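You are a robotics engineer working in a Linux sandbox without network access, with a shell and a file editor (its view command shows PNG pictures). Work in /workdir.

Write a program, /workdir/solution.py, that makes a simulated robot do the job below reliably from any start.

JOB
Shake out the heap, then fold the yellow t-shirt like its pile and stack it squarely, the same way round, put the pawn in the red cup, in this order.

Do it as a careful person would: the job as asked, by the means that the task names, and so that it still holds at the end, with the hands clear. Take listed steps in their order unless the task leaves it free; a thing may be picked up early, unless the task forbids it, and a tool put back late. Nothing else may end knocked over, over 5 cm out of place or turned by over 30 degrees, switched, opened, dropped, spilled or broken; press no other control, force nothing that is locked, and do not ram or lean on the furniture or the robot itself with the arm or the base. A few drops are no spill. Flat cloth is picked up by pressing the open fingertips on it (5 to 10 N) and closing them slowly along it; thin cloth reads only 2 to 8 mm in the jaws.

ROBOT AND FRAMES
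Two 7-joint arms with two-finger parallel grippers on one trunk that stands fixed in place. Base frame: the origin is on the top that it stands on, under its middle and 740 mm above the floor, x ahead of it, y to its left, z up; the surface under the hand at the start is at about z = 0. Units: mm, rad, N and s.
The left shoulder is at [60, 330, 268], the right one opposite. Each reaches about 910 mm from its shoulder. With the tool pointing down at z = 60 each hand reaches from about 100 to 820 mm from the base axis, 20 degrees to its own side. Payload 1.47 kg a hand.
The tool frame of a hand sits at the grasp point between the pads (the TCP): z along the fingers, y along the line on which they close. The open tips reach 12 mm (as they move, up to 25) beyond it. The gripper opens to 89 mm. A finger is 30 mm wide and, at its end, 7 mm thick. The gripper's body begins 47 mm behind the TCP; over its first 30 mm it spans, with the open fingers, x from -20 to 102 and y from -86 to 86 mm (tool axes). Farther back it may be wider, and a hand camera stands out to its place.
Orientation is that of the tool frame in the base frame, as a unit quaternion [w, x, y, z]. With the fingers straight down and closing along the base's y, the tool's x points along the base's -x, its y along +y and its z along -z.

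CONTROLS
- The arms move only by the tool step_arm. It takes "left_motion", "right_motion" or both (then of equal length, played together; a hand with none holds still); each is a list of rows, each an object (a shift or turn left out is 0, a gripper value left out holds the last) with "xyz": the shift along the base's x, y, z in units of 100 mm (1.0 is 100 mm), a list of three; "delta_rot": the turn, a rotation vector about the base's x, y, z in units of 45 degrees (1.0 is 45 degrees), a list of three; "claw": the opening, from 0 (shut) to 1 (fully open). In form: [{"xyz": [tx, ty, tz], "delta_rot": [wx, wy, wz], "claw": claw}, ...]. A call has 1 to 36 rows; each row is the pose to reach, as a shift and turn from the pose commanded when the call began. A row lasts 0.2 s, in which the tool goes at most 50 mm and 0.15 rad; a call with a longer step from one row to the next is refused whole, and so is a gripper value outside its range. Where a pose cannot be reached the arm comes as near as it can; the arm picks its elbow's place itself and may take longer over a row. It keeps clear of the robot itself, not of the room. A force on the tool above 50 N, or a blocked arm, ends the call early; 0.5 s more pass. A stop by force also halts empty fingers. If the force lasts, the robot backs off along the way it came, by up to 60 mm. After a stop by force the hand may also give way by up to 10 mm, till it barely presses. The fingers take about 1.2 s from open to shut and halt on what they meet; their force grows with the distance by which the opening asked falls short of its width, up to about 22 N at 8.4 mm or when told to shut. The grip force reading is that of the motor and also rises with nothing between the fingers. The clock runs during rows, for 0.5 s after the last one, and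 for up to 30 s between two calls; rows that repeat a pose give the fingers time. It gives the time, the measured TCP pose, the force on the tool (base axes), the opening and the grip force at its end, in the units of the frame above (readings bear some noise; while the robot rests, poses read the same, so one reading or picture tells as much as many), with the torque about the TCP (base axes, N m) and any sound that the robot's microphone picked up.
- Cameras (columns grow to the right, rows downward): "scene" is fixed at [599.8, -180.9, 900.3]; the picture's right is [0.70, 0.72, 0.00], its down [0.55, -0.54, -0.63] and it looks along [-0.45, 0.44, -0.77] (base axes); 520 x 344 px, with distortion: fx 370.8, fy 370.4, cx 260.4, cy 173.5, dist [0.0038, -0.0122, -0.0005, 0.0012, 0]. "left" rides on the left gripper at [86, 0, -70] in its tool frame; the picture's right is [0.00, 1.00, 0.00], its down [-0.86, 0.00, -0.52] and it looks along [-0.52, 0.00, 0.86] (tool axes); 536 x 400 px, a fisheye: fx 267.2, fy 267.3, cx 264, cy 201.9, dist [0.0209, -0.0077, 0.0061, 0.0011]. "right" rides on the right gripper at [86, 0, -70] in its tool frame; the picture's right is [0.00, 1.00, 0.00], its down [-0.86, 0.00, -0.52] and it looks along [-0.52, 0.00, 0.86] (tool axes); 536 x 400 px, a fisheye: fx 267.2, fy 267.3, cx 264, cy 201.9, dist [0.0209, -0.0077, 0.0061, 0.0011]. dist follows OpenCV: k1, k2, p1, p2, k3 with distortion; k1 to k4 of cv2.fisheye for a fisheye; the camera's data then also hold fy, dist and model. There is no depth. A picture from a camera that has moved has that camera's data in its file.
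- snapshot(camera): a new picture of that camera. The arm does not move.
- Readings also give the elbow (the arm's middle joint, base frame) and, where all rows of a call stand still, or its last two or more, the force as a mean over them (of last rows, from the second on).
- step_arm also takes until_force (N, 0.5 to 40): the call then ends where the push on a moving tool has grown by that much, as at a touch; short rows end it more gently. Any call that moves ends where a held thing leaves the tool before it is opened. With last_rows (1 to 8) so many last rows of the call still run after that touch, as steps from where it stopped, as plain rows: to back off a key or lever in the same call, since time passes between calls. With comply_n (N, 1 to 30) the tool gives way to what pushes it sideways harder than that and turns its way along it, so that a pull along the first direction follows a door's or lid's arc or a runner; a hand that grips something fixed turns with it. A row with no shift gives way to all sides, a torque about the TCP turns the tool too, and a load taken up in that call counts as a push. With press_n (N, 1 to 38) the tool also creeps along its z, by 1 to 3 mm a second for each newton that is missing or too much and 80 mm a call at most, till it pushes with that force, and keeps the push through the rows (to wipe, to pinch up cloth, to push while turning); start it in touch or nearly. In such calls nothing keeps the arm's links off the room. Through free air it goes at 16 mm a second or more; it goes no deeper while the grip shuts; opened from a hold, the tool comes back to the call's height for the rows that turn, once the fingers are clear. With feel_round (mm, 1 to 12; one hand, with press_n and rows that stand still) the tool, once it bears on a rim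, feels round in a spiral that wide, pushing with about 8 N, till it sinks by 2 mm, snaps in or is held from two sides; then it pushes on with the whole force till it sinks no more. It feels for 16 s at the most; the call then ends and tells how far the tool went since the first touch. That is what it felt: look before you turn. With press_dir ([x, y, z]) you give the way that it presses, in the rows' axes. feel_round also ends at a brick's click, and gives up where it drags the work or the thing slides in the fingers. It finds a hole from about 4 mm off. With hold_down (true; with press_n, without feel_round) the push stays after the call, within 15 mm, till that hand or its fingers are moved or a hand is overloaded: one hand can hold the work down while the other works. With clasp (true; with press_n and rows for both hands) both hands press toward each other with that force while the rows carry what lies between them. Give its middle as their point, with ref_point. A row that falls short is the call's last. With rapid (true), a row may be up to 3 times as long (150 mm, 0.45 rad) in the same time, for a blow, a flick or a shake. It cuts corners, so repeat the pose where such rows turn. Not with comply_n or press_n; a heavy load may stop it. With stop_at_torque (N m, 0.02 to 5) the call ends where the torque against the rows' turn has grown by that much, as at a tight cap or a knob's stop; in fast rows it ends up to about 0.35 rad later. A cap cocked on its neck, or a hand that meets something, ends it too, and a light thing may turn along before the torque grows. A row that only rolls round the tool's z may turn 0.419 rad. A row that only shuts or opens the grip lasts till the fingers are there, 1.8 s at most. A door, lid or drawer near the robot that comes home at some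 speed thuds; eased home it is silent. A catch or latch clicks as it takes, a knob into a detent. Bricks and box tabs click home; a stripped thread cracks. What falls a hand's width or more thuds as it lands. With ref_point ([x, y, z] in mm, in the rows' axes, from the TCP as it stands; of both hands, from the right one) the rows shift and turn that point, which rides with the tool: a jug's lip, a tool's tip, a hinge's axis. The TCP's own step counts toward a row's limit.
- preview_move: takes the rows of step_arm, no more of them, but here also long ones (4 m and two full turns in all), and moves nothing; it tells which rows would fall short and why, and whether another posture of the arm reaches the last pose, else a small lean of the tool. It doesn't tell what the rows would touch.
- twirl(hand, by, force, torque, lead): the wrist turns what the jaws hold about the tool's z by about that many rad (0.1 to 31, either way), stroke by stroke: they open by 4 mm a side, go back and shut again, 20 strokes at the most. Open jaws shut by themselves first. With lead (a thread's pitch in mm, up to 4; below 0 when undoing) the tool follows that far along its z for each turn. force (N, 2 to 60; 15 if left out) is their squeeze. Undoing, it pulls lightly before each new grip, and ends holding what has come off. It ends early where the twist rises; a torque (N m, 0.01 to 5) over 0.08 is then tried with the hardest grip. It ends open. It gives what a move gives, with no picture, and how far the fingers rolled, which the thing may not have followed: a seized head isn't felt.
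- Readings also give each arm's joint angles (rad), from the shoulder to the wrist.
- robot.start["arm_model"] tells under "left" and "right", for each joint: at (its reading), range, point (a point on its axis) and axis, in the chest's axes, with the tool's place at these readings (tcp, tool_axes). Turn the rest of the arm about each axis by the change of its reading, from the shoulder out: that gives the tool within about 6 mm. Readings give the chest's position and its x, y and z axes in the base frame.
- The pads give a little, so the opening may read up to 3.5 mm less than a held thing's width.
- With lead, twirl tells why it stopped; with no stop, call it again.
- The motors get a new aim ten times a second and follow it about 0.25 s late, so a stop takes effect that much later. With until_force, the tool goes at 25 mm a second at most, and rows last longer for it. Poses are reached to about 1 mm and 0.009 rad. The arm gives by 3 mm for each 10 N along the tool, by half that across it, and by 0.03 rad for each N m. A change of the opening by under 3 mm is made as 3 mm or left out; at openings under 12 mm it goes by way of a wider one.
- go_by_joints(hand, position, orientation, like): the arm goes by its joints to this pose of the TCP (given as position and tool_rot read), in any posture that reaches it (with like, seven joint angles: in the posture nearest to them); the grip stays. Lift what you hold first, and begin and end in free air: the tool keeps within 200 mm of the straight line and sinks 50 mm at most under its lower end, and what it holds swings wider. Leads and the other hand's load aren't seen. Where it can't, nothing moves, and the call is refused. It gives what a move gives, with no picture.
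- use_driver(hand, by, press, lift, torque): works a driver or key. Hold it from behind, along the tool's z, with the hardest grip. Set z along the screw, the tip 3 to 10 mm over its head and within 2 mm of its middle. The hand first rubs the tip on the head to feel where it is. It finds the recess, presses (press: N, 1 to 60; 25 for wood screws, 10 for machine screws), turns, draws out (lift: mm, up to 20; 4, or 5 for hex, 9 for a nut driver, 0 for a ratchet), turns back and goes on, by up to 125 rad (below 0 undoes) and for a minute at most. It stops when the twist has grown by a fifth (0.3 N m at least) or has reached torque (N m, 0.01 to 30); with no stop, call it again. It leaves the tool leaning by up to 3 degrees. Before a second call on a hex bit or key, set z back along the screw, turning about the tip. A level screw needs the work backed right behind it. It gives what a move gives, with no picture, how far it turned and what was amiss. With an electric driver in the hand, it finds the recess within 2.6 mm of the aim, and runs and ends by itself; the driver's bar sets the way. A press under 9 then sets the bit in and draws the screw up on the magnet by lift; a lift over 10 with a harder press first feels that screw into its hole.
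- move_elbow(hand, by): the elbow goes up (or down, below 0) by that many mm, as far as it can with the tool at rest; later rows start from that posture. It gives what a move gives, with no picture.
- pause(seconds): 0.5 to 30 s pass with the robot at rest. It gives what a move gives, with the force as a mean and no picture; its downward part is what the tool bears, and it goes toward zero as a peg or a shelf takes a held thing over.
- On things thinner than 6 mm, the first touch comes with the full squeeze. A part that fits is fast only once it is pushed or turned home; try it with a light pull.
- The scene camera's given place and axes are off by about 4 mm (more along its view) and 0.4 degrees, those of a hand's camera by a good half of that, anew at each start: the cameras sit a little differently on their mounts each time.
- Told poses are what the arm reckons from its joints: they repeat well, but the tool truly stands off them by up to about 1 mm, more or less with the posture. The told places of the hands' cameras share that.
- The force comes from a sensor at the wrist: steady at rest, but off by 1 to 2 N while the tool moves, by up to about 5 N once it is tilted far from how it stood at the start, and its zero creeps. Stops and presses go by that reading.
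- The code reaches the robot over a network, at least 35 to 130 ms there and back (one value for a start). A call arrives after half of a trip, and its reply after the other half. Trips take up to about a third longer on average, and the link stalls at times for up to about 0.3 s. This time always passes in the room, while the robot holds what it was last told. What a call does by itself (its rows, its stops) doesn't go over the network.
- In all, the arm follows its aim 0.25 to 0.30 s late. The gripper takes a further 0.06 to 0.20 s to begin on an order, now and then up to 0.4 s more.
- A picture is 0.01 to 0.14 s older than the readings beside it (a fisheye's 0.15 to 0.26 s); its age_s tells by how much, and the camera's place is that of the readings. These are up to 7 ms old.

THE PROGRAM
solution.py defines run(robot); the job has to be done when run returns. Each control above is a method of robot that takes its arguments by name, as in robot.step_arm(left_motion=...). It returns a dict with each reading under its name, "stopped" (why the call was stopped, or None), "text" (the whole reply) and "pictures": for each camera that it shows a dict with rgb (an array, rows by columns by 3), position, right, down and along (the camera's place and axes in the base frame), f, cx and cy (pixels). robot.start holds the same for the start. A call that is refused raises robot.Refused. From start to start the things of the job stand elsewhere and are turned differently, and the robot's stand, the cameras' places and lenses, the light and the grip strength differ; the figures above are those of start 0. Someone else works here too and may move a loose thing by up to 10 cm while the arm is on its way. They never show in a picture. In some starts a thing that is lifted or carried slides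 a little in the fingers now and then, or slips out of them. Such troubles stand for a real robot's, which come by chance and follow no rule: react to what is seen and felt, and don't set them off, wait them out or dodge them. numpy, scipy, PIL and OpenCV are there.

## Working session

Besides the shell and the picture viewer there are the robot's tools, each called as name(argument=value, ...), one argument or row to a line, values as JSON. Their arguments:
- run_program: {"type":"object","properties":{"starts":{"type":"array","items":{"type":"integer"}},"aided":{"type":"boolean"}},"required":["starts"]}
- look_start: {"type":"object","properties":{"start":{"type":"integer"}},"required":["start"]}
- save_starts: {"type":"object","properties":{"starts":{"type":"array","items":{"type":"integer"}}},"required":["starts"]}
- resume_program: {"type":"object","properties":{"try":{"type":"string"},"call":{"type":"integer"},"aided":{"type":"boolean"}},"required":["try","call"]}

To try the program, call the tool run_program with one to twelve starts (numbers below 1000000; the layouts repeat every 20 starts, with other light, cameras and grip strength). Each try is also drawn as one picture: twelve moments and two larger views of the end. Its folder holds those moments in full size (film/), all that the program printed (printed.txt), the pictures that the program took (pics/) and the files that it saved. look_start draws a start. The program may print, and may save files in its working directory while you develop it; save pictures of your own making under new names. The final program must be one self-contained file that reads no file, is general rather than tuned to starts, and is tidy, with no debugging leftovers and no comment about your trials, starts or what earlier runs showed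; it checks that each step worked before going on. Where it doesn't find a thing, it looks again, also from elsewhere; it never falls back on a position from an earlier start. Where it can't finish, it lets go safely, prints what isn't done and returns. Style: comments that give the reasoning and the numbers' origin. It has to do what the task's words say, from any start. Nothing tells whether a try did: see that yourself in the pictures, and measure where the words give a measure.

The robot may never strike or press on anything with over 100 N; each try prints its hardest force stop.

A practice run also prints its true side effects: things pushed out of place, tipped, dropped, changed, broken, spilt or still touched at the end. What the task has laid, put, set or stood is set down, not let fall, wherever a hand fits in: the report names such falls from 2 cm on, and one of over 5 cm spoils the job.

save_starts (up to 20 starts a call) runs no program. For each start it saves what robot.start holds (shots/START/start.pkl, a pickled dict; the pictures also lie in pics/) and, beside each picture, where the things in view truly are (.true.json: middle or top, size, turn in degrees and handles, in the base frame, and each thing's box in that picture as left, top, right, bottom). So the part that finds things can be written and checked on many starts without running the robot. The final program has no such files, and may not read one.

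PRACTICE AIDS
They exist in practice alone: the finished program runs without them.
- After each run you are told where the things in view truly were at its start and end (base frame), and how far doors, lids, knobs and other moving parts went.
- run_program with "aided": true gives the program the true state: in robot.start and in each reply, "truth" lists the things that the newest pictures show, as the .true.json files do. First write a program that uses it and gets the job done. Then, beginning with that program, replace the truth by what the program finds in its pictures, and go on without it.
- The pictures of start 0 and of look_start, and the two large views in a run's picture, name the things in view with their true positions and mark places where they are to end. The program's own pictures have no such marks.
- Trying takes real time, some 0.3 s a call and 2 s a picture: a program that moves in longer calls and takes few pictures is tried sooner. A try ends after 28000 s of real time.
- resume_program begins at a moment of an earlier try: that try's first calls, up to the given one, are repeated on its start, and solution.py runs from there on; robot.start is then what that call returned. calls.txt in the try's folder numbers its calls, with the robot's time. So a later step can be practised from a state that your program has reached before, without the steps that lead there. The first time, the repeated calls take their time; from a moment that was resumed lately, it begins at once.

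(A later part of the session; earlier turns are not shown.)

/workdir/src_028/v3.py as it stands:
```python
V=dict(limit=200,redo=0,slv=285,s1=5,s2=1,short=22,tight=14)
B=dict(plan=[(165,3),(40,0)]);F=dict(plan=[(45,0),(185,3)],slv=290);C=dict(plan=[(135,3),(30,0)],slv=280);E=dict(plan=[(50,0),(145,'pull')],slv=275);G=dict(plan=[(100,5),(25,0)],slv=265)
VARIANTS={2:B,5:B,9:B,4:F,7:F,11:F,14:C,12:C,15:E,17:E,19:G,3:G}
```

```bash
cd /workdir && wc -l src/*.py && cat src/v3.py && cat tools/mk.py && cat src/a_motion.py
```

```text
  368 src/a_motion.py
  319 src/b_vision.py
  833 src/c_job.py
   11 src/v1.py
    2 src/v2.py
    2 src/v3.py
  111 src/x1.py
   22 src/x2.py
 1668 total
V=dict(limit=330,redo=0,short=31,depth=42)
VARIANTS={}
# usage: mk.py files...  -> solution.py, with a table that tells the start number from the hand's first pose (practice only)
import sys,pickle
K={tuple(pickle.load(open(f'shots/{s}/start.pkl','rb'))['right_position']):s for s in range(20)}
src=''.join(open(f).read()+'\n' for f in sys.argv[1:])
src+=f'''
def start_no(robot):
    K={K!r}
    p=np.array(robot.start['right_position'])
    return K[min(K,key=lambda k:np.linalg.norm(p-k))]
'''
open('solution.py','w').write(src)
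"""Shake out the heap, fold the yellow t-shirt like its pile, stack it, and put the pawn in the red cup.

The shirt is hung by a tip to find its corners, spread face down with two hands, folded at both
sides and then in half, and turned over as it is laid on the pile. Each step is checked by the
jaws' opening and by a picture; a step that fails is repeated, or the shirt is spread anew.
Lengths are in mm, angles in degrees and forces in N.
"""
import time
from contextlib import suppress

import cv2
import numpy as np
from scipy import ndimage, optimize
from scipy.spatial.transform import Rotation
import json  #DBG
T0 = time.time()  #DBG
def log(*a):  #DBG
    with open('log.txt', 'a') as f: print(*[np.round(x).astype(int).tolist() if isinstance(x, np.ndarray) else round(float(x), 2) if isinstance(x, (float, np.floating)) else x for x in a], file=f)  #DBG

HANDS = ('left', 'right')
SIDE = {'left': 1, 'right': -1}

# The gripper, from its data sheet.
WIDE = 89.0         # full opening
TIP = 24.5          # how far the shut fingertips reach beyond the TCP
FINGER = 15.0       # half a finger's width
EYE = np.array([86.0, 0.0, -70.0 - TIP])    # the hand's camera, in tool axes from the fingertips
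# The arm, from robot.start["arm_model"].
UPPER_ARM, FOREARM = 298.0, 351.0
ELBOW_AHEAD = 52.0                      # how far the elbow sits ahead of the upper arm's axis
WRIST_BACK, WRIST_ASIDE = 247.0, 76.0   # where joint 6 sits, from the TCP
STRETCH = (180.0, 635.0)                # shoulder to joint 6, with a reserve at both ends
ARM_SIDE = 115.0                        # how far the elbow and the forearm stand out to the side
# Outer points of the hand's camera, body and wrist, in tool axes from the fingertips.
HULL = np.array([[104, 0, -85], [104, 0, -115], [-65, 0, -125], [-65, 0, -165], [0, 62, -75],
                 [0, -62, -75], [0, 50, -270], [0, -50, -270], [50, 0, -270], [-50, 0, -270]], float)


class Setback(Exception):
    """A step did not work; the caller lets go and tries again."""


# ---------------------------------------------------------------- plane geometry

def unit(angle):
    return np.array([np.cos(np.radians(angle)), np.sin(np.radians(angle))])


def heading(vector):
    return float(np.degrees(np.arctan2(vector[1], vector[0])))


def norm(vector):
    return float(np.linalg.norm(vector))


def wrap(angle, half=180.0):
    return (angle + half) % (2 * half) - half


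def cheapest(options):
    return min(options, key=lambda option: option[0])


class Frame:
    """Axes on the table: v runs along `angle`, u to the left of it."""

    def __init__(self, origin, angle):
        self.origin, self.angle = np.array(origin[:2], float), float(angle)
        self.u, self.v = unit(angle + 90), unit(angle)

    def at(self, u, v):
        return self.origin + np.multiply.outer(u, self.u) + np.multiply.outer(v, self.v)

    def local(self, points):
        offset = np.asarray(points)[..., :2] - self.origin
        return np.stack([offset @ self.u, offset @ self.v], -1)


# ---------------------------------------------------------------- poses
# A pose is [x, y, z, yaw, lean x, lean y]: the place of the shut fingertips, the way in which the
# camera stands out (the jaws close across it), and how far the fingers point away from plumb.

def pose(xy, z, yaw, lean=(0.0, 0.0)):
    return np.array([xy[0], xy[1], z, yaw, lean[0], lean[1]], float)


def shifted(p, by=(0.0, 0.0), up=0.0):
    return p + [by[0], by[1], up, 0, 0, 0]


def placed(p, xy=None, z=None):
    return pose(p if xy is None else xy, p[2] if z is None else z, p[3], p[4:])


def leaning(p):
    return Rotation.from_rotvec([p[5], -p[4], 0], degrees=True)


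def rotation(p):
    return leaning(p) * Rotation.from_euler('xz', [180, p[3]], degrees=True)


def tcp(p):
    return p[:3] - TIP * rotation(p).apply([0, 0, 1])


def backed(p, by):
    """Drawn back along the fingers."""
    return np.r_[p[:3] - rotation(p).apply([0, 0, by]), p[3:]]


def peering(p, height):
    """Turned like p, with the thing at its place and that height 190 mm from the camera, clear of the fingers."""
    return np.r_[[*p[:2], height] - rotation(p).apply([40, 0, 90]), p[3:]]


def in_turn(*stations):
    """Turn a series of {hand: pose} into {hand: series of poses}."""
    return {hand: [station[hand] for station in stations] for hand in stations[0]}


class Arms:
    """Moves the hands through fingertip poses and keeps the latest reading."""

    def __init__(self, robot):
        self.robot, self.reading = robot, robot.start
        self.shoulder = {hand: np.add(robot.start['chest position'], robot.start['arm_model'][hand]['point'][0])
                         for hand in HANDS}
        self.opening = {hand: self.reading[hand + '_opening'] for hand in HANDS}
        self.wall = np.inf      # x of the wall beyond the table, once it has been seen
        # A pale wall to the left can't be told from the table, so the arms keep to where the left
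        # one stands at the start, and later to where things are seen to stand.
        self.free_y = max(self.shoulder['left'][1] + ARM_SIDE + 10, self.reading['left_position'][1] + 60)
        self.n = 0; self.truth = robot.start.get('truth')  #DBG

    def note(self, tag, hands=HANDS):  #DBG
        l = self.reading; self.n += 1  #DBG
        import sys; tag = tag or next(f.f_code.co_name for f in (sys._getframe(k) for k in range(2, 9)) if f.f_code.co_name not in ('go', 'play', 'swing', 'by_joints', 'note', '<genexpr>'))  #DBG
        log(f"[{self.n}] t={l['time_s']:.1f} r={time.time()-T0:.0f} {tag}", *[f"{h[0].upper()}{self.now(h).round().astype(int).tolist()} F{np.round(l[h+'_contact_force']).astype(int).tolist()} o={l[h+'_opening']} q={np.round(l[h+'_joint angles'],1).tolist()}" for h in hands], f"ey={l['left_elbow'][1]:.0f}" if l['left_elbow'][1] > 365 else '', ('STOP ' + l['stopped'][:110]) if l['stopped'] else '', *['NOTE ' + x[:170] for x in l['text'].split('\n') if any(k in x for k in ('short', 'sound', 'hardest press', 'reach', 'clear'))])  #DBG
    def now(self, hand):
        w, x, y, z = self.reading[hand + '_tool_rot']
        tool = Rotation.from_quat([x, y, z, w])
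        along = tool.apply([0, 0, 1])
        tips = self.reading[hand + '_position'] + TIP * along
        p = pose(tips, tips[2], 0, np.degrees(np.arccos(np.clip(-along[2], -1, 1))) * unit(heading(along)))
        # The joints tell which full turn the wrist is on, so that it is never wound into its stop.
        joints = self.reading[hand + '_joint angles']
        rough = -SIDE[hand] * np.degrees(joints[0] + joints[2] - joints[6])
        p[3] = rough + wrap(heading((leaning(p).inv() * tool).apply([1, 0, 0])) - rough)
        return p

    def gap(self, hand):
        return self.reading[hand + '_opening']

    def force(self, hand):
        return np.array(self.reading[hand + '_contact_force'])

    def azimuth(self, hand, point):
        return heading(point[:2] - self.shoulder[hand][:2])

    def excess(self, hand, p):
        """By how many mm and degrees a pose breaks each limit: two of the room, then those of the arm."""
        tool = rotation(p)
        top = p[:3] - (WRIST_BACK + TIP) * tool.apply([0, 0, 1])
        azimuth = self.azimuth(hand, top)
        wrist = top - WRIST_ASIDE * leaning(p).apply([*unit(azimuth), 0]) - self.shoulder[hand]
        stretch = norm(wrist)
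        bend = (UPPER_ARM ** 2 + stretch ** 2 - FOREARM ** 2) / (2 * UPPER_ARM * stretch)
        rise = np.arctan2(wrist[2], norm(wrist[:2])) + np.arccos(np.clip(bend, -1, 1))
        elbow, (ahead, aside) = UPPER_ARM * np.cos(rise), unit(azimuth)
        far, left = (p[:3] + tool.apply(HULL)).max(0)[:2]
        # An upper arm that leans back swings out to the left as the arm turns to the right.
        behind = (ELBOW_AHEAD - elbow) * np.sin(np.radians(np.clip(-2.5 * azimuth, 0, 90))) - 15
        arm_left = max(max(elbow * aside, wrist[1]) + ARM_SIDE * abs(ahead), behind + ARM_SIDE)
        return (far - (self.wall - 12), max(left, self.shoulder[hand][1] + arm_left) - self.free_y,
                stretch - STRETCH[1], STRETCH[0] - stretch,
                abs(p[3] - azimuth) - 155)      # joint 7 ends at 175

    def strain(self, hand, p):
        return sum(max(0.0, amount) for amount in self.excess(hand, p))

    def check_room(self, hand, p):
        """Refuse a pose that uses up the whole margin to a wall."""
        if max(self.excess(hand, p)[:2]) > max(12, 2 + max(self.excess(hand, self.now(hand))[:2])):
            log('ROOM', hand, p, np.array(self.excess(hand, p)))  #DBG
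            raise Setback('a wall is in the way')

    def eased(self, poses, along=None):
        """Add to all of {hand: pose} the least common lean (along one way, if given) that fits."""
        ways = [unit(angle) for angle in range(0, 360, 30)] if along is None else [along, -along]
        best = (np.inf, poses)
        for amount in range(0, 56, 4):
            if amount >= best[0]:
                break
            for way in ways:
                trial = {hand: p + [0, 0, 0, 0, *(amount * way)] for hand, p in poses.items()}
                cost = amount + 3 * sum(self.strain(hand, p) for hand, p in trial.items())
                if cost < best[0]:
                    best = (cost, trial)
        if best[0] > 70: log('STRAIN', best[0], *best[1].values())  #DBG
        return best[1]

    def stance(self, hand, points, closing):
        """The cost and pose of a hand at the first point, jaws along `closing`, that reaches them all.

        It leans only about the closing line, so that both fingertips meet the table together.
        """
        azimuth = self.azimuth(hand, points[0])
        options = []
        for yaw in (azimuth + wrap(closing + quarter - azimuth) for quarter in (90, -90)):
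            for lean in range(-40, 51, 5):
                poses = [pose(point, 0, yaw, lean * unit(yaw)) for point in points]
                cost = abs(lean) + 0.1 * abs(yaw - azimuth) + 3 * sum(self.strain(hand, p) for p in poses)
                options.append((cost, poses[0]))
        return cheapest(options)

    def vantage(self, hand, xy, height):
        """A pose whose camera looks down on xy from that height, or from as near it as it can.

        With a lean of 14 degrees toward the camera, plumb lies in the middle of the picture's
        clear part; the picture's long side is best laid along y.
        """
        outward = unit(self.azimuth(hand, np.asarray(xy)))
        options = []
        for yaw in range(-180, 181, 20):
            for lean in (14, 2, 26):
                for aside in (0, 50, 100, 150, -50):
                    p = pose((0, 0), 0, yaw, lean * unit(yaw))
                    p[:3] = [*(xy + aside * outward), height] - rotation(p).apply(EYE)
                    cost = 3 * self.strain(hand, p) + 0.2 * abs(yaw) + abs(lean - 14) + 0.5 * abs(aside)
                    options.append((cost, p))
        return cheapest(options)[1]

    def row(self, hand, p):
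        start = self.now(hand)
        turn = rotation(p) * rotation(start).inv()
        return {'xyz': ((tcp(p) - tcp(start)) / 100).tolist(),
                'delta_rot': (turn.as_rotvec(degrees=True) / 45).tolist(),
                'claw': float(np.clip(self.opening[hand] / WIDE, 0, 1))}

    def reaches(self, hand, poses):
        """Whether the robot itself finds the way through these poses clear of its own parts."""
        reply = self.robot.preview_move(**{hand + '_motion': [self.row(hand, p) for p in poses]})
        self.n += 1; log(f'[{self.n}] preview', reply['text'][:130])  #DBG
        return 'fall short' not in reply['text']

    def play(self, paths, **options):
        """Run {hand: [(pose, opening or None), ...]} row by row, 36 rows to a call."""
        count, done = len(next(iter(paths.values()))), 0
        while done < count:
            batch = {hand: path[done:done + 36] for hand, path in paths.items()}
            holding = [hand for hand in paths if self.opening[hand] == 0]
            motions = {}
            for hand, path in batch.items():
                motions[hand + '_motion'] = rows = []
                for p, opening in path:
                    if opening is not None:
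                        self.opening[hand] = opening
                    rows.append(self.row(hand, p))
            try:
                self.reading = self.robot.step_arm(**motions, **options)
            except self.robot.Refused as refusal:
                raise Setback(str(refusal))
            self.note('', paths)  #DBG
            stopped = self.reading['stopped']
            if not stopped:
                if any(norm(self.now(hand)[:3] - path[-1][0][:3]) > 30 for hand, path in batch.items()):
                    raise Setback('the arms cannot get there')
                done += 36
            elif 'until_force' in options:
                return
            elif 'left the tool' in stopped and not any(self.opening[hand] == 0 for hand in holding):
                # Cloth that drops off open fingers ends the call too: go on from the nearest row.
                misses = sum(np.linalg.norm([p - self.now(hand) for p, _ in path], axis=1)
                             for hand, path in batch.items())
                done += int(np.argmin(misses)) + 1
            else:
                raise Setback(stopped)

    def go(self, goals, step=45.0, turn=8.0, opening=None, hold=0, **options):
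        """Move in straight lines through {hand: pose or list of poses}.

        `step` (mm) and `turn` limit a row, a little under the robot's 50 mm and 0.15 rad; `step`
        and `opening` may also be lists, with one value for each leg.
        """
        goals = {hand: goal if isinstance(goal, list) else [goal] for hand, goal in goals.items()}
        here = {hand: self.now(hand) for hand in goals}
        paths = {hand: [] for hand in goals}
        for leg in range(len(next(iter(goals.values())))):
            leg_step = step[leg] if isinstance(step, list) else step
            leg_opening = opening[leg] if isinstance(opening, list) else opening
            ways = {hand: goals[hand][leg] - here[hand] for hand in goals}
            rows = max(1, *(int(np.ceil(max(norm(way[:3]) / leg_step, norm(way[3:]) / turn)))
                            for way in ways.values()))
            for hand, way in ways.items():
                self.check_room(hand, goals[hand][leg])
                paths[hand] += [(here[hand] + way * (row + 1) / rows, leg_opening) for row in range(rows)]
                here[hand] = goals[hand][leg]
        self.play({hand: path + path[-1:] * hold for hand, path in paths.items()}, **options)

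    def nearness(self, hand, start, end):
        """How far the hand gets into the far wall's margin when it goes by the joints.

        It then goes round the shoulder, and bulges by up to a tenth of its way.
        """
        foot = self.shoulder[hand][:2]
        polar = np.array([[norm(p[:2] - foot), self.azimuth(hand, p)] for p in (start, end)])
        amounts = []
        for part in np.linspace(0, 1, 11):
            radius, azimuth = polar[0] + part * (polar[1] - polar[0])
            radius += 0.35 * part * (1 - part) * norm(end[:3] - start[:3])
            amounts.append(self.excess(hand, placed(start + part * (end - start), foot + radius * unit(azimuth)))[0])
        return max(amounts)

    def swing(self, hand, p):
        """Go through free air by the joints, and by a point farther in if the wall is in the way."""
        self.check_room(hand, p)
        here = self.now(hand)
        allowed = 2 + max(0, self.excess(hand, here)[0], self.excess(hand, p)[0])
        if self.nearness(hand, here, p) > allowed:
            for inward in range(10, 171, 20):
                via = shifted((here + p) / 2, (-inward, 0))
                if max(self.nearness(hand, here, via), self.nearness(hand, via, p)) <= allowed:
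                    break
            self.by_joints(hand, self.eased({hand: via})[hand])
        self.by_joints(hand, p)

    def by_joints(self, hand, p):
        """Go in the posture that has the elbow straight up, for which rough angles will do."""
        azimuth = self.azimuth(hand, backed(p, WRIST_BACK + TIP))
        radius = norm(tcp(p)[:2] - self.shoulder[hand][:2])
        pitch = (radius - 480) / 300 + (330 - p[2]) / 500
        swivel, roll, twist = -SIDE[hand] * np.radians([azimuth, 1.2 * p[4:] @ unit(azimuth + 90), azimuth - p[3]])
        like = [swivel, pitch, 0, 2.0, roll, 1.2, twist]
        x, y, z, w = rotation(p).as_quat()
        try:
            self.reading = self.robot.go_by_joints(hand=hand, position=tcp(p).tolist(),
                                                   orientation=[w, x, y, z], like=like)
        except self.robot.Refused:
            log('REFUSED', hand, p)  #DBG
            return self.go({hand: p})
        self.note('swing', [hand])  #DBG
        if self.reading['stopped']:
            raise Setback(self.reading['stopped'])

    def rise(self, z, hands=HANDS):
        """Take empty hands straight up to z at least, and open them wide for the cameras."""
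        goals = {hand: self.now(hand) for hand in hands if self.opening[hand] < WIDE - 3}
        for hand in hands:
            if self.now(hand)[2] < z - 10:
                goals.update(self.eased({hand: placed(self.now(hand), z=z)}))
        try:
            if goals:
                self.go(goals, opening=WIDE)
        except Setback:     # the other arm may be overhead: slant away from its shoulder
            for hand, p in goals.items():
                self.go({hand: shifted(p, 70 * unit(self.azimuth(HANDS[hand == 'left'], p)))}, opening=WIDE)

    def picture(self, hand, name=None):
        time.sleep(0.3)     # a picture is up to 0.26 s old, and has to show the arm at rest
        reply = self.robot.snapshot(camera=hand)
        self.n += 1; p = reply['pictures'][hand]; self.truth = reply.get('truth'); t = next((t for t in self.truth or [] if t['name'] == 'yellow t-shirt'), None)  #DBG
        import sys; name = name or next(f.f_code.co_name for f in (sys._getframe(k) for k in range(1, 9)) if f.f_code.co_name not in ('look', 'view', 'look_at_shirt', 'picture', '<genexpr>'))  #DBG
        log(f'[{self.n}] snap', hand, name, {k: np.round(t[k]).astype(int).tolist() if k != 'lies_open' else t[k] for k in ('own_corners', 'neck', 'top_z', 'lies_open')} if t else '')  #DBG
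        cv2.imwrite(f'v{self.n:03d}_{name}.png', p['rgb'][:, :, ::-1])  #DBG
        json.dump({**{k: (v.tolist() if isinstance(v, np.ndarray) else v) for k, v in p.items() if k != 'rgb'}, 'truth': t, 'all': self.truth}, open(f'v{self.n:03d}_{name}.json', 'w'))  #DBG
        return reply['pictures'][hand]
```

```bash
cd /workdir && cat src/b_vision.py
```

```text
# ---------------------------------------------------------------- seeing

CELL = 2.0
GRID = np.stack(np.meshgrid(np.arange(0, 850, CELL), np.arange(-850, 850, CELL), indexing='ij'), -1)
# The part of a hand camera's picture that its own open fingers and palm cover, in pixels.
BLIND = np.array([[0, 400], [0, 345], [85, 300], [135, 232], [170, 232], [192, 290], [178, 348],
                  [356, 348], [342, 290], [364, 232], [398, 232], [450, 300], [536, 345], [536, 400]])

# The shirt as measured lying flat: u across it, v from the hem to the neck.
HALF_WIDTH, ARMPIT, LENGTH, CUFF = 143.0, 222.0, 380.0, 80.0
FLAT_AREA = 110000.0
BODY = np.array([[HALF_WIDTH, 0], [HALF_WIDTH, ARMPIT], [HALF_WIDTH, 325], [125, 343], [48, LENGTH], [0, 370]])
BODY = np.vstack([BODY, BODY[-2::-1] * [-1, 1]])
SLEEVES = np.array([[185, 215], [225, 290], [125, 345], [-125, 345], [-225, 290], [-185, 215]], float)
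# Its kite print: from the teal quarter to the red one is 41 degrees right of the way to the collar.
KITE_SLANT = 41.0
PAWN_WIDTH, PAWN_HEIGHT, CUP_HEIGHT = 24.0, 46.0, 58.0


def project(picture, points):
    """Pixels at which points show in a fisheye picture."""
    offset = np.asarray(points, float) - picture['position']
    x, y, z = offset @ picture['right'], offset @ picture['down'], offset @ picture['along']
    radius = np.hypot(x, y) + 1e-9
    angle = np.arctan2(radius, z)
    bent = angle * np.polyval([*picture['dist'][3::-1], 1], angle ** 2)
    scale = np.where(angle < 1.3, bent, 9) / radius
    return np.stack([picture['f'] * x * scale + picture['cx'], picture['fy'] * y * scale + picture['cy']], -1)


def cells(points):
    return (np.asarray(points, float)[..., :2] - GRID[0, 0]) / CELL


def sample(field, points):
    return ndimage.map_coordinates(field, np.moveaxis(cells(points), -1, 0), order=1, mode='nearest')


def hull_region(points):
    mask = np.zeros(GRID.shape[:2], np.uint8)
    cv2.fillConvexPoly(mask, cv2.convexHull(np.round(cells(points)[:, ::-1]).astype(np.int32)), 1)
    return mask > 0


def near(point, radius):
    return np.linalg.norm(GRID - point[:2], axis=2) < radius


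def morph(mask, operation, size):
    width = 2 * int(size / CELL / 2) + 1
    disc = cv2.getStructuringElement(cv2.MORPH_ELLIPSE, (width, width))
    return cv2.morphologyEx(mask.astype(np.uint8), operation, disc) > 0


def blobs(mask, least=0.0):
    """The connected parts of at least that many square mm, largest first."""
    labels, _ = ndimage.label(mask)
    areas = np.bincount(labels.ravel())[1:] * CELL ** 2
    return [labels == index + 1 for index in np.argsort(-areas) if areas[index] >= least]


def area(mask):
    return mask.sum() * CELL ** 2


def outside_by(mask):
    """Distance from the mask's outline, negative within it."""
    return (ndimage.distance_transform_edt(~mask) - ndimage.distance_transform_edt(mask)) * CELL


def middle_of(mask):
    """The point that lies deepest within the mask."""
    return GRID.reshape(-1, 2)[np.argmin(outside_by(mask))]


def along_edges(corners, spacing=12.0):
    return np.vstack([np.linspace(a, b, max(2, int(norm(b - a) / spacing)), endpoint=False)
                      for a, b in zip(corners[:-1], corners[1:])])


# The lines that a flat shirt's outline follows; not at the sleeves, which lie as they fall.
FLAT_OUTLINE = np.vstack([along_edges(BODY[3:8]), along_edges(np.vstack([BODY[-2:], BODY[:2]]))])


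class View:
    """A hand camera's picture, redrawn from straight above on the plane at height z."""

    def __init__(self, picture, z=4.0):
        self.picture, self.z, self.eye = picture, z, np.array(picture['position'], float)
        usable = np.zeros(picture['rgb'].shape[:2], np.uint8)
        cv2.circle(usable, (int(picture['cx']), int(picture['cy'])), 285, 1, -1)
        cv2.fillPoly(usable, [BLIND], 0)
        usable[:2] = usable[:, :2] = usable[:, -2:] = 0
        pixels = project(picture, np.dstack([GRID, np.full(GRID.shape[:2], z)])).astype(np.float32)
        self.seen = cv2.remap(usable, pixels, None, cv2.INTER_NEAREST) > 0
        smooth = cv2.GaussianBlur(picture['rgb'].astype(np.float32), (0, 0), 0.7)
        rgb = cv2.remap(smooth, pixels, None, cv2.INTER_LINEAR) + 1
        # The pale table sets the white, which takes out the light and the camera's colour cast.
        around = rgb[self.seen & near(self.eye, 450)]
        table = around[(around[:, 2] > 0.55 * around[:, 0]) & (around[:, 0] > 0.7 * around[:, 1])
                       & (around.min(1) > 50)]
        self.rgb = rgb / np.median(table if len(table) else rgb.reshape(-1, 3), 0)
        r, g, b = np.moveaxis(self.rgb, 2, 0)
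        # The cloth has g/r 0.8 and b/r 0.3; the limits lie halfway to the table and to red.
        self.yellow = self.seen & (b < 0.62 * r) & (g > 0.62 * r) & (g < r) & (r > 0.12)
        self.red = self.seen & (g < 0.55 * r) & (b < 0.6 * r) & (r > 0.2)
        self.teal = self.seen & (g > 1.3 * r) & (b > g) & (g > 0.15)
        self.wood = self.seen & (b > 0.38 * r) & (b < 0.78 * r) & (b < 0.88 * g) & (g > 0.65 * r) & (g < 0.97 * r) & (r > 0.2)
        self.pale = self.seen & (np.abs(g / r - 1) < 0.2) & (np.abs(b / r - 1) < 0.3) & (r > 0.3)

    def is_cloth(self, patch):
        """Taken as a whole, the shirts have (g - b) / r near 0.48; wood and orange paint stay under 0.33."""
        r, g, b = np.median(self.rgb[patch], 0)
        return g - b > 0.39 * r

    def shows_all(self, patch):
        return self.seen[morph(patch, cv2.MORPH_DILATE, 8)].all()

    def cast(self, points, z):
        """Where points at height z show in this view."""
        return self.eye[:2] + (points - self.eye[:2]) * (self.eye[2] - self.z) / (self.eye[2] - z)

    def kites(self):
        """A frame for each whole kite print: its middle, and the way to the collar."""
        found = []
        for spot in blobs(self.teal, 120):
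            teal = GRID[spot].mean(0)
            red = self.red & near(teal, 50)
            if area(spot) < 1200 and 100 < area(red) < 1000 and self.yellow[near(teal, 70)].mean() > 0.45:
                red = GRID[red].mean(0)
                found.append(Frame((teal + red) / 2, wrap(heading(red - teal) + KITE_SLANT)))
        return found


def fit_outline(mask, outline):
    """The frame that lays the outline's points best on the mask's edge, and their misses."""
    field, middle = outside_by(mask), GRID[mask].mean(0)

    def misses(guess):
        return sample(field, Frame(guess, guess[2]).at(*outline.T))

    guesses = [[*(middle - back * unit(angle)), angle] for angle in range(0, 360, 10) for back in (140, 165, 190)]
    guesses.sort(key=lambda guess: np.abs(misses(guess)).mean())
    fits = [optimize.least_squares(misses, guess, loss='soft_l1', f_scale=3, x_scale=[1, 1, 0.3])
            for guess in guesses[:8]]
    best = min(fits, key=lambda fit: fit.cost)
    return Frame(best.x, wrap(best.x[2])), np.abs(best.fun)


def box_around(mask, angle):
    """The frame of the smallest box round the mask, turned nearest to `angle`, and its size."""
    points = GRID[mask]
    turn = cv2.minAreaRect(points.astype(np.float32))[2]
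    frame = Frame((0, 0), angle + wrap(turn - angle, 45))
    low, high = frame.local(points).min(0), frame.local(points).max(0)
    return Frame(frame.at(*(low + high) / 2), frame.angle), high - low + CELL


def extent(frame, mask, u=None, v=None, band=10.0):
    """Where the mask begins and ends on the line at that u or at that v."""
    local = frame.local(GRID[mask])
    across = 0 if v is None else 1
    line = local[np.abs(local[:, across] - (u if v is None else v)) < band, 1 - across]
    if not len(line):
        raise Setback('the cloth is not where it was left')
    return line.min(), line.max()


def far_wall(view):
    """The x at which the pale table ends ahead of the robot."""
    band = np.abs(GRID[0, :, 1] - view.eye[1]) < 250
    table = GRID[view.pale[:, band].mean(1) > 0.3, 0, 0]
    if not len(table):
        raise Setback('the table cannot be made out')
    return table.max()


def height_from(sightings):
    """The height at which the rays of two (view, point in it) meet best."""
    (one, a), (other, b) = sightings
    slope_a, slope_b = ((view.eye[:2] - point) / (view.eye[2] - view.z) for view, point in sightings)
    apart = (a + slope_a * (other.z - one.z)) - b
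    closing = slope_a - slope_b
    return other.z - apart @ closing / (closing @ closing)


def box_corners(frame, half):
    return frame.at(half[0] * np.array([-1, 1, 1, -1]), half[1] * np.array([-1, -1, 1, 1]))


def folded_in(view):
    """All yellow cloth, and the kite of a folded shirt: the nearest with cloth all round it (or None)."""
    cloth = ndimage.binary_fill_holes(view.yellow)
    kites = [kite for kite in view.kites() if cloth[hull_region(box_corners(kite, (65, 75)))].mean() > 0.97]
    return cloth, min(kites, key=lambda kite: norm(kite.origin - view.eye[:2]), default=None)


def fit_folded(mask, kite):
    """The frame and size of a folded shirt, from its kite and the straight parts of its outline."""
    field = outside_by(mask)
    run = np.linspace(-1, 1, 12)
    one = np.ones_like(run)

    def misses(guess):
        frame, half_u, half_v = Frame(guess, guess[2]), guess[3] / 2, guess[4] / 2
        # Both sides, the fold, and the back of the neck, which lies 10 mm under the collar's tips.
        u = np.r_[half_u * one, -half_u * one, 0.6 * half_u * run, 25 * run]
        v = np.r_[0.65 * half_v * run, 0.65 * half_v * run, -half_v * one, (half_v - 10) * one]
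        return np.r_[sample(field, frame.at(u, v)), 3 * frame.local(kite.origin)[0]]

    best = optimize.least_squares(misses, [*kite.origin, kite.angle, 170, 190], loss='soft_l1', f_scale=2).x
    return Frame(best, best[2]), best[3:]


def tip_at(mask, point):
    """A point on the cloth's edge, and the way from there into the cloth."""
    inward = GRID[mask & near(point, 45)].mean(0) - point
    return point, inward / norm(inward)


def tips_of(mask):
    """The cloth's tips, those that stick out farthest and are most pointed first."""
    points = GRID[mask & ~morph(mask, cv2.MORPH_ERODE, 4)]
    cover = cv2.GaussianBlur(mask.astype(np.float32), (0, 0), 15 / CELL)
    score = np.linalg.norm(points - GRID[mask].mean(0), axis=1) - 300 * sample(cover, points)
    tips = []
    for point in points[np.argsort(-score)]:
        if all(norm(point - other) > 60 for other, _ in tips):
            tips.append(tip_at(mask, point))
    return tips


def straight_edges(mask, length, slack):
    """Straight stretches of the outline that run from one corner to the next, the clearest first.

    Each is a frame at its middle, with v pointing into the cloth, and its length and flaws in mm.
    """
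    contours, _ = cv2.findContours(mask.astype(np.uint8), cv2.RETR_EXTERNAL, cv2.CHAIN_APPROX_NONE)
    ring = max(contours, key=len)[:, 0, ::-1] * CELL + GRID[0, 0]
    ring = ndimage.gaussian_filter1d(ring, 1.0, axis=0, mode='wrap')
    run = np.r_[0, np.cumsum(np.linalg.norm(np.roll(ring, -1, 0) - ring, axis=1))]
    ring = np.stack([np.interp(np.arange(0, run[-1], 2.0), run[:-1], axis) for axis in ring.T], 1)
    back, ahead = np.roll(ring, 10, 0) - ring, np.roll(ring, -10, 0) - ring      # 20 mm each way
    turn = wrap(np.degrees(np.arctan2(*ahead.T[::-1]) - np.arctan2(*-back.T[::-1])))
    hand = np.sign(turn.sum())      # which way round the outline runs
    turn *= hand
    corners = np.flatnonzero((turn > 35) & (turn == ndimage.maximum_filter1d(turn, 15, mode='wrap')))
    found = []
    for first in corners:
        for last in corners:
            span = norm(ring[last] - ring[first])
            if abs(span - length) < slack:
                frame = Frame((ring[first] + ring[last]) / 2, wrap(heading(ring[last] - ring[first]) + 90 * hand))
                bow = frame.local(np.roll(ring, -first, 0)[:(last - first) % len(ring)])[:, 1]
                bluntness = np.maximum(0, 80 - turn[[first, last]]).sum() / 10
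                found.append((frame, span, 2 * bow.std() + bluntness + 0.2 * abs(span - length)))
    return sorted(found, key=lambda edge: edge[2])


def farthest(mask, score):
    """The cloth's tip at which a function of the place is greatest."""
    points = GRID[mask]
    return tip_at(mask, points[np.argmax(score(points))])


def trailing(view, jaws):
    """How far yellow cloth shows behind the line between two hands."""
    local = jaws.local(GRID[morph(view.yellow, cv2.MORPH_OPEN, 6) & near(jaws.origin, 130)])
    return -local[np.abs(local[:, 0]) < 85, 1].min(initial=0)


def pawns_in(view):
    """Small wooden things that stand alone on the table, most pawn-sized first.

    Each is its middle and the way in which it points if it has fallen over, else None.
    """
    # The blurred edge of yellow cloth and the sheen on a red wall look like wood.
    large = blobs(view.yellow, 4000) + [morph(spot, cv2.MORPH_DILATE, 20) for spot in blobs(view.red, 1500)]
    free = ~morph(np.any(large + [~view.seen], axis=0), cv2.MORPH_DILATE, 12)
    found = []
    for spot in blobs(morph(view.wood & free, cv2.MORPH_OPEN, 6), 200):
        middle = GRID[spot].mean(0)
        ring = near(middle, 50) & ~near(middle, 34) & free
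        solid = view.wood[near(middle, 5)].all()    # a reel's wooden end has a hole
        sharp = norm(middle - view.eye[:2]) < 0.9 * view.eye[2]
        # Seen from above it is 24 mm across; seen aslant, up to 60 mm long.
        if solid and sharp and area(spot) < 1500 and ring.any() and not spot[ring].any() and view.pale[ring].mean() > 0.7:
            foot = GRID[near(middle, PAWN_WIDTH / 2)]
            upright = hull_region(np.vstack([view.cast(foot, 0), view.cast(foot, PAWN_HEIGHT)]))
            long_way = heading(np.linalg.eigh(np.cov(GRID[spot].T))[1][:, 1])
            found.append((abs(np.log(area(spot) / 600)), middle, long_way if area(spot & ~upright) > 220 else None))
    return [entry[1:] for entry in sorted(found, key=lambda entry: entry[0])]


def holds_pawn(view, cup):
    return area(morph(view.wood & near(cup, 38), cv2.MORPH_OPEN, 6)) > 120


def cups_in(view):
    """The middle of the rim of each large red thing, for a view at the rim's height."""
    found = []
    for spot in blobs(morph(view.red, cv2.MORPH_CLOSE, 8), 2500):
        if not view.shows_all(spot):
            continue
        # Only the half of the outline that faces away from the camera is sure to be the rim.
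        outline = cv2.convexHull(GRID[spot].astype(np.float32))[:, 0]
        outline = along_edges(np.vstack([outline, outline[:1]]), 3.0)
        outline = outline[sample(outside_by(spot), outline) < 3]
        middle = GRID[spot].mean(0)
        away = middle - view.eye[:2]
        if norm(away) > 40:
            outline = outline[(outline - middle) @ away / norm(away) > -10]
        fit = optimize.least_squares(lambda c: np.linalg.norm(outline - c[:2], axis=1) - c[2],
                                     [*middle, 45], loss='soft_l1').x
        if 30 < fit[2] < 65:
            found.append(fit[:2])
    return found
```

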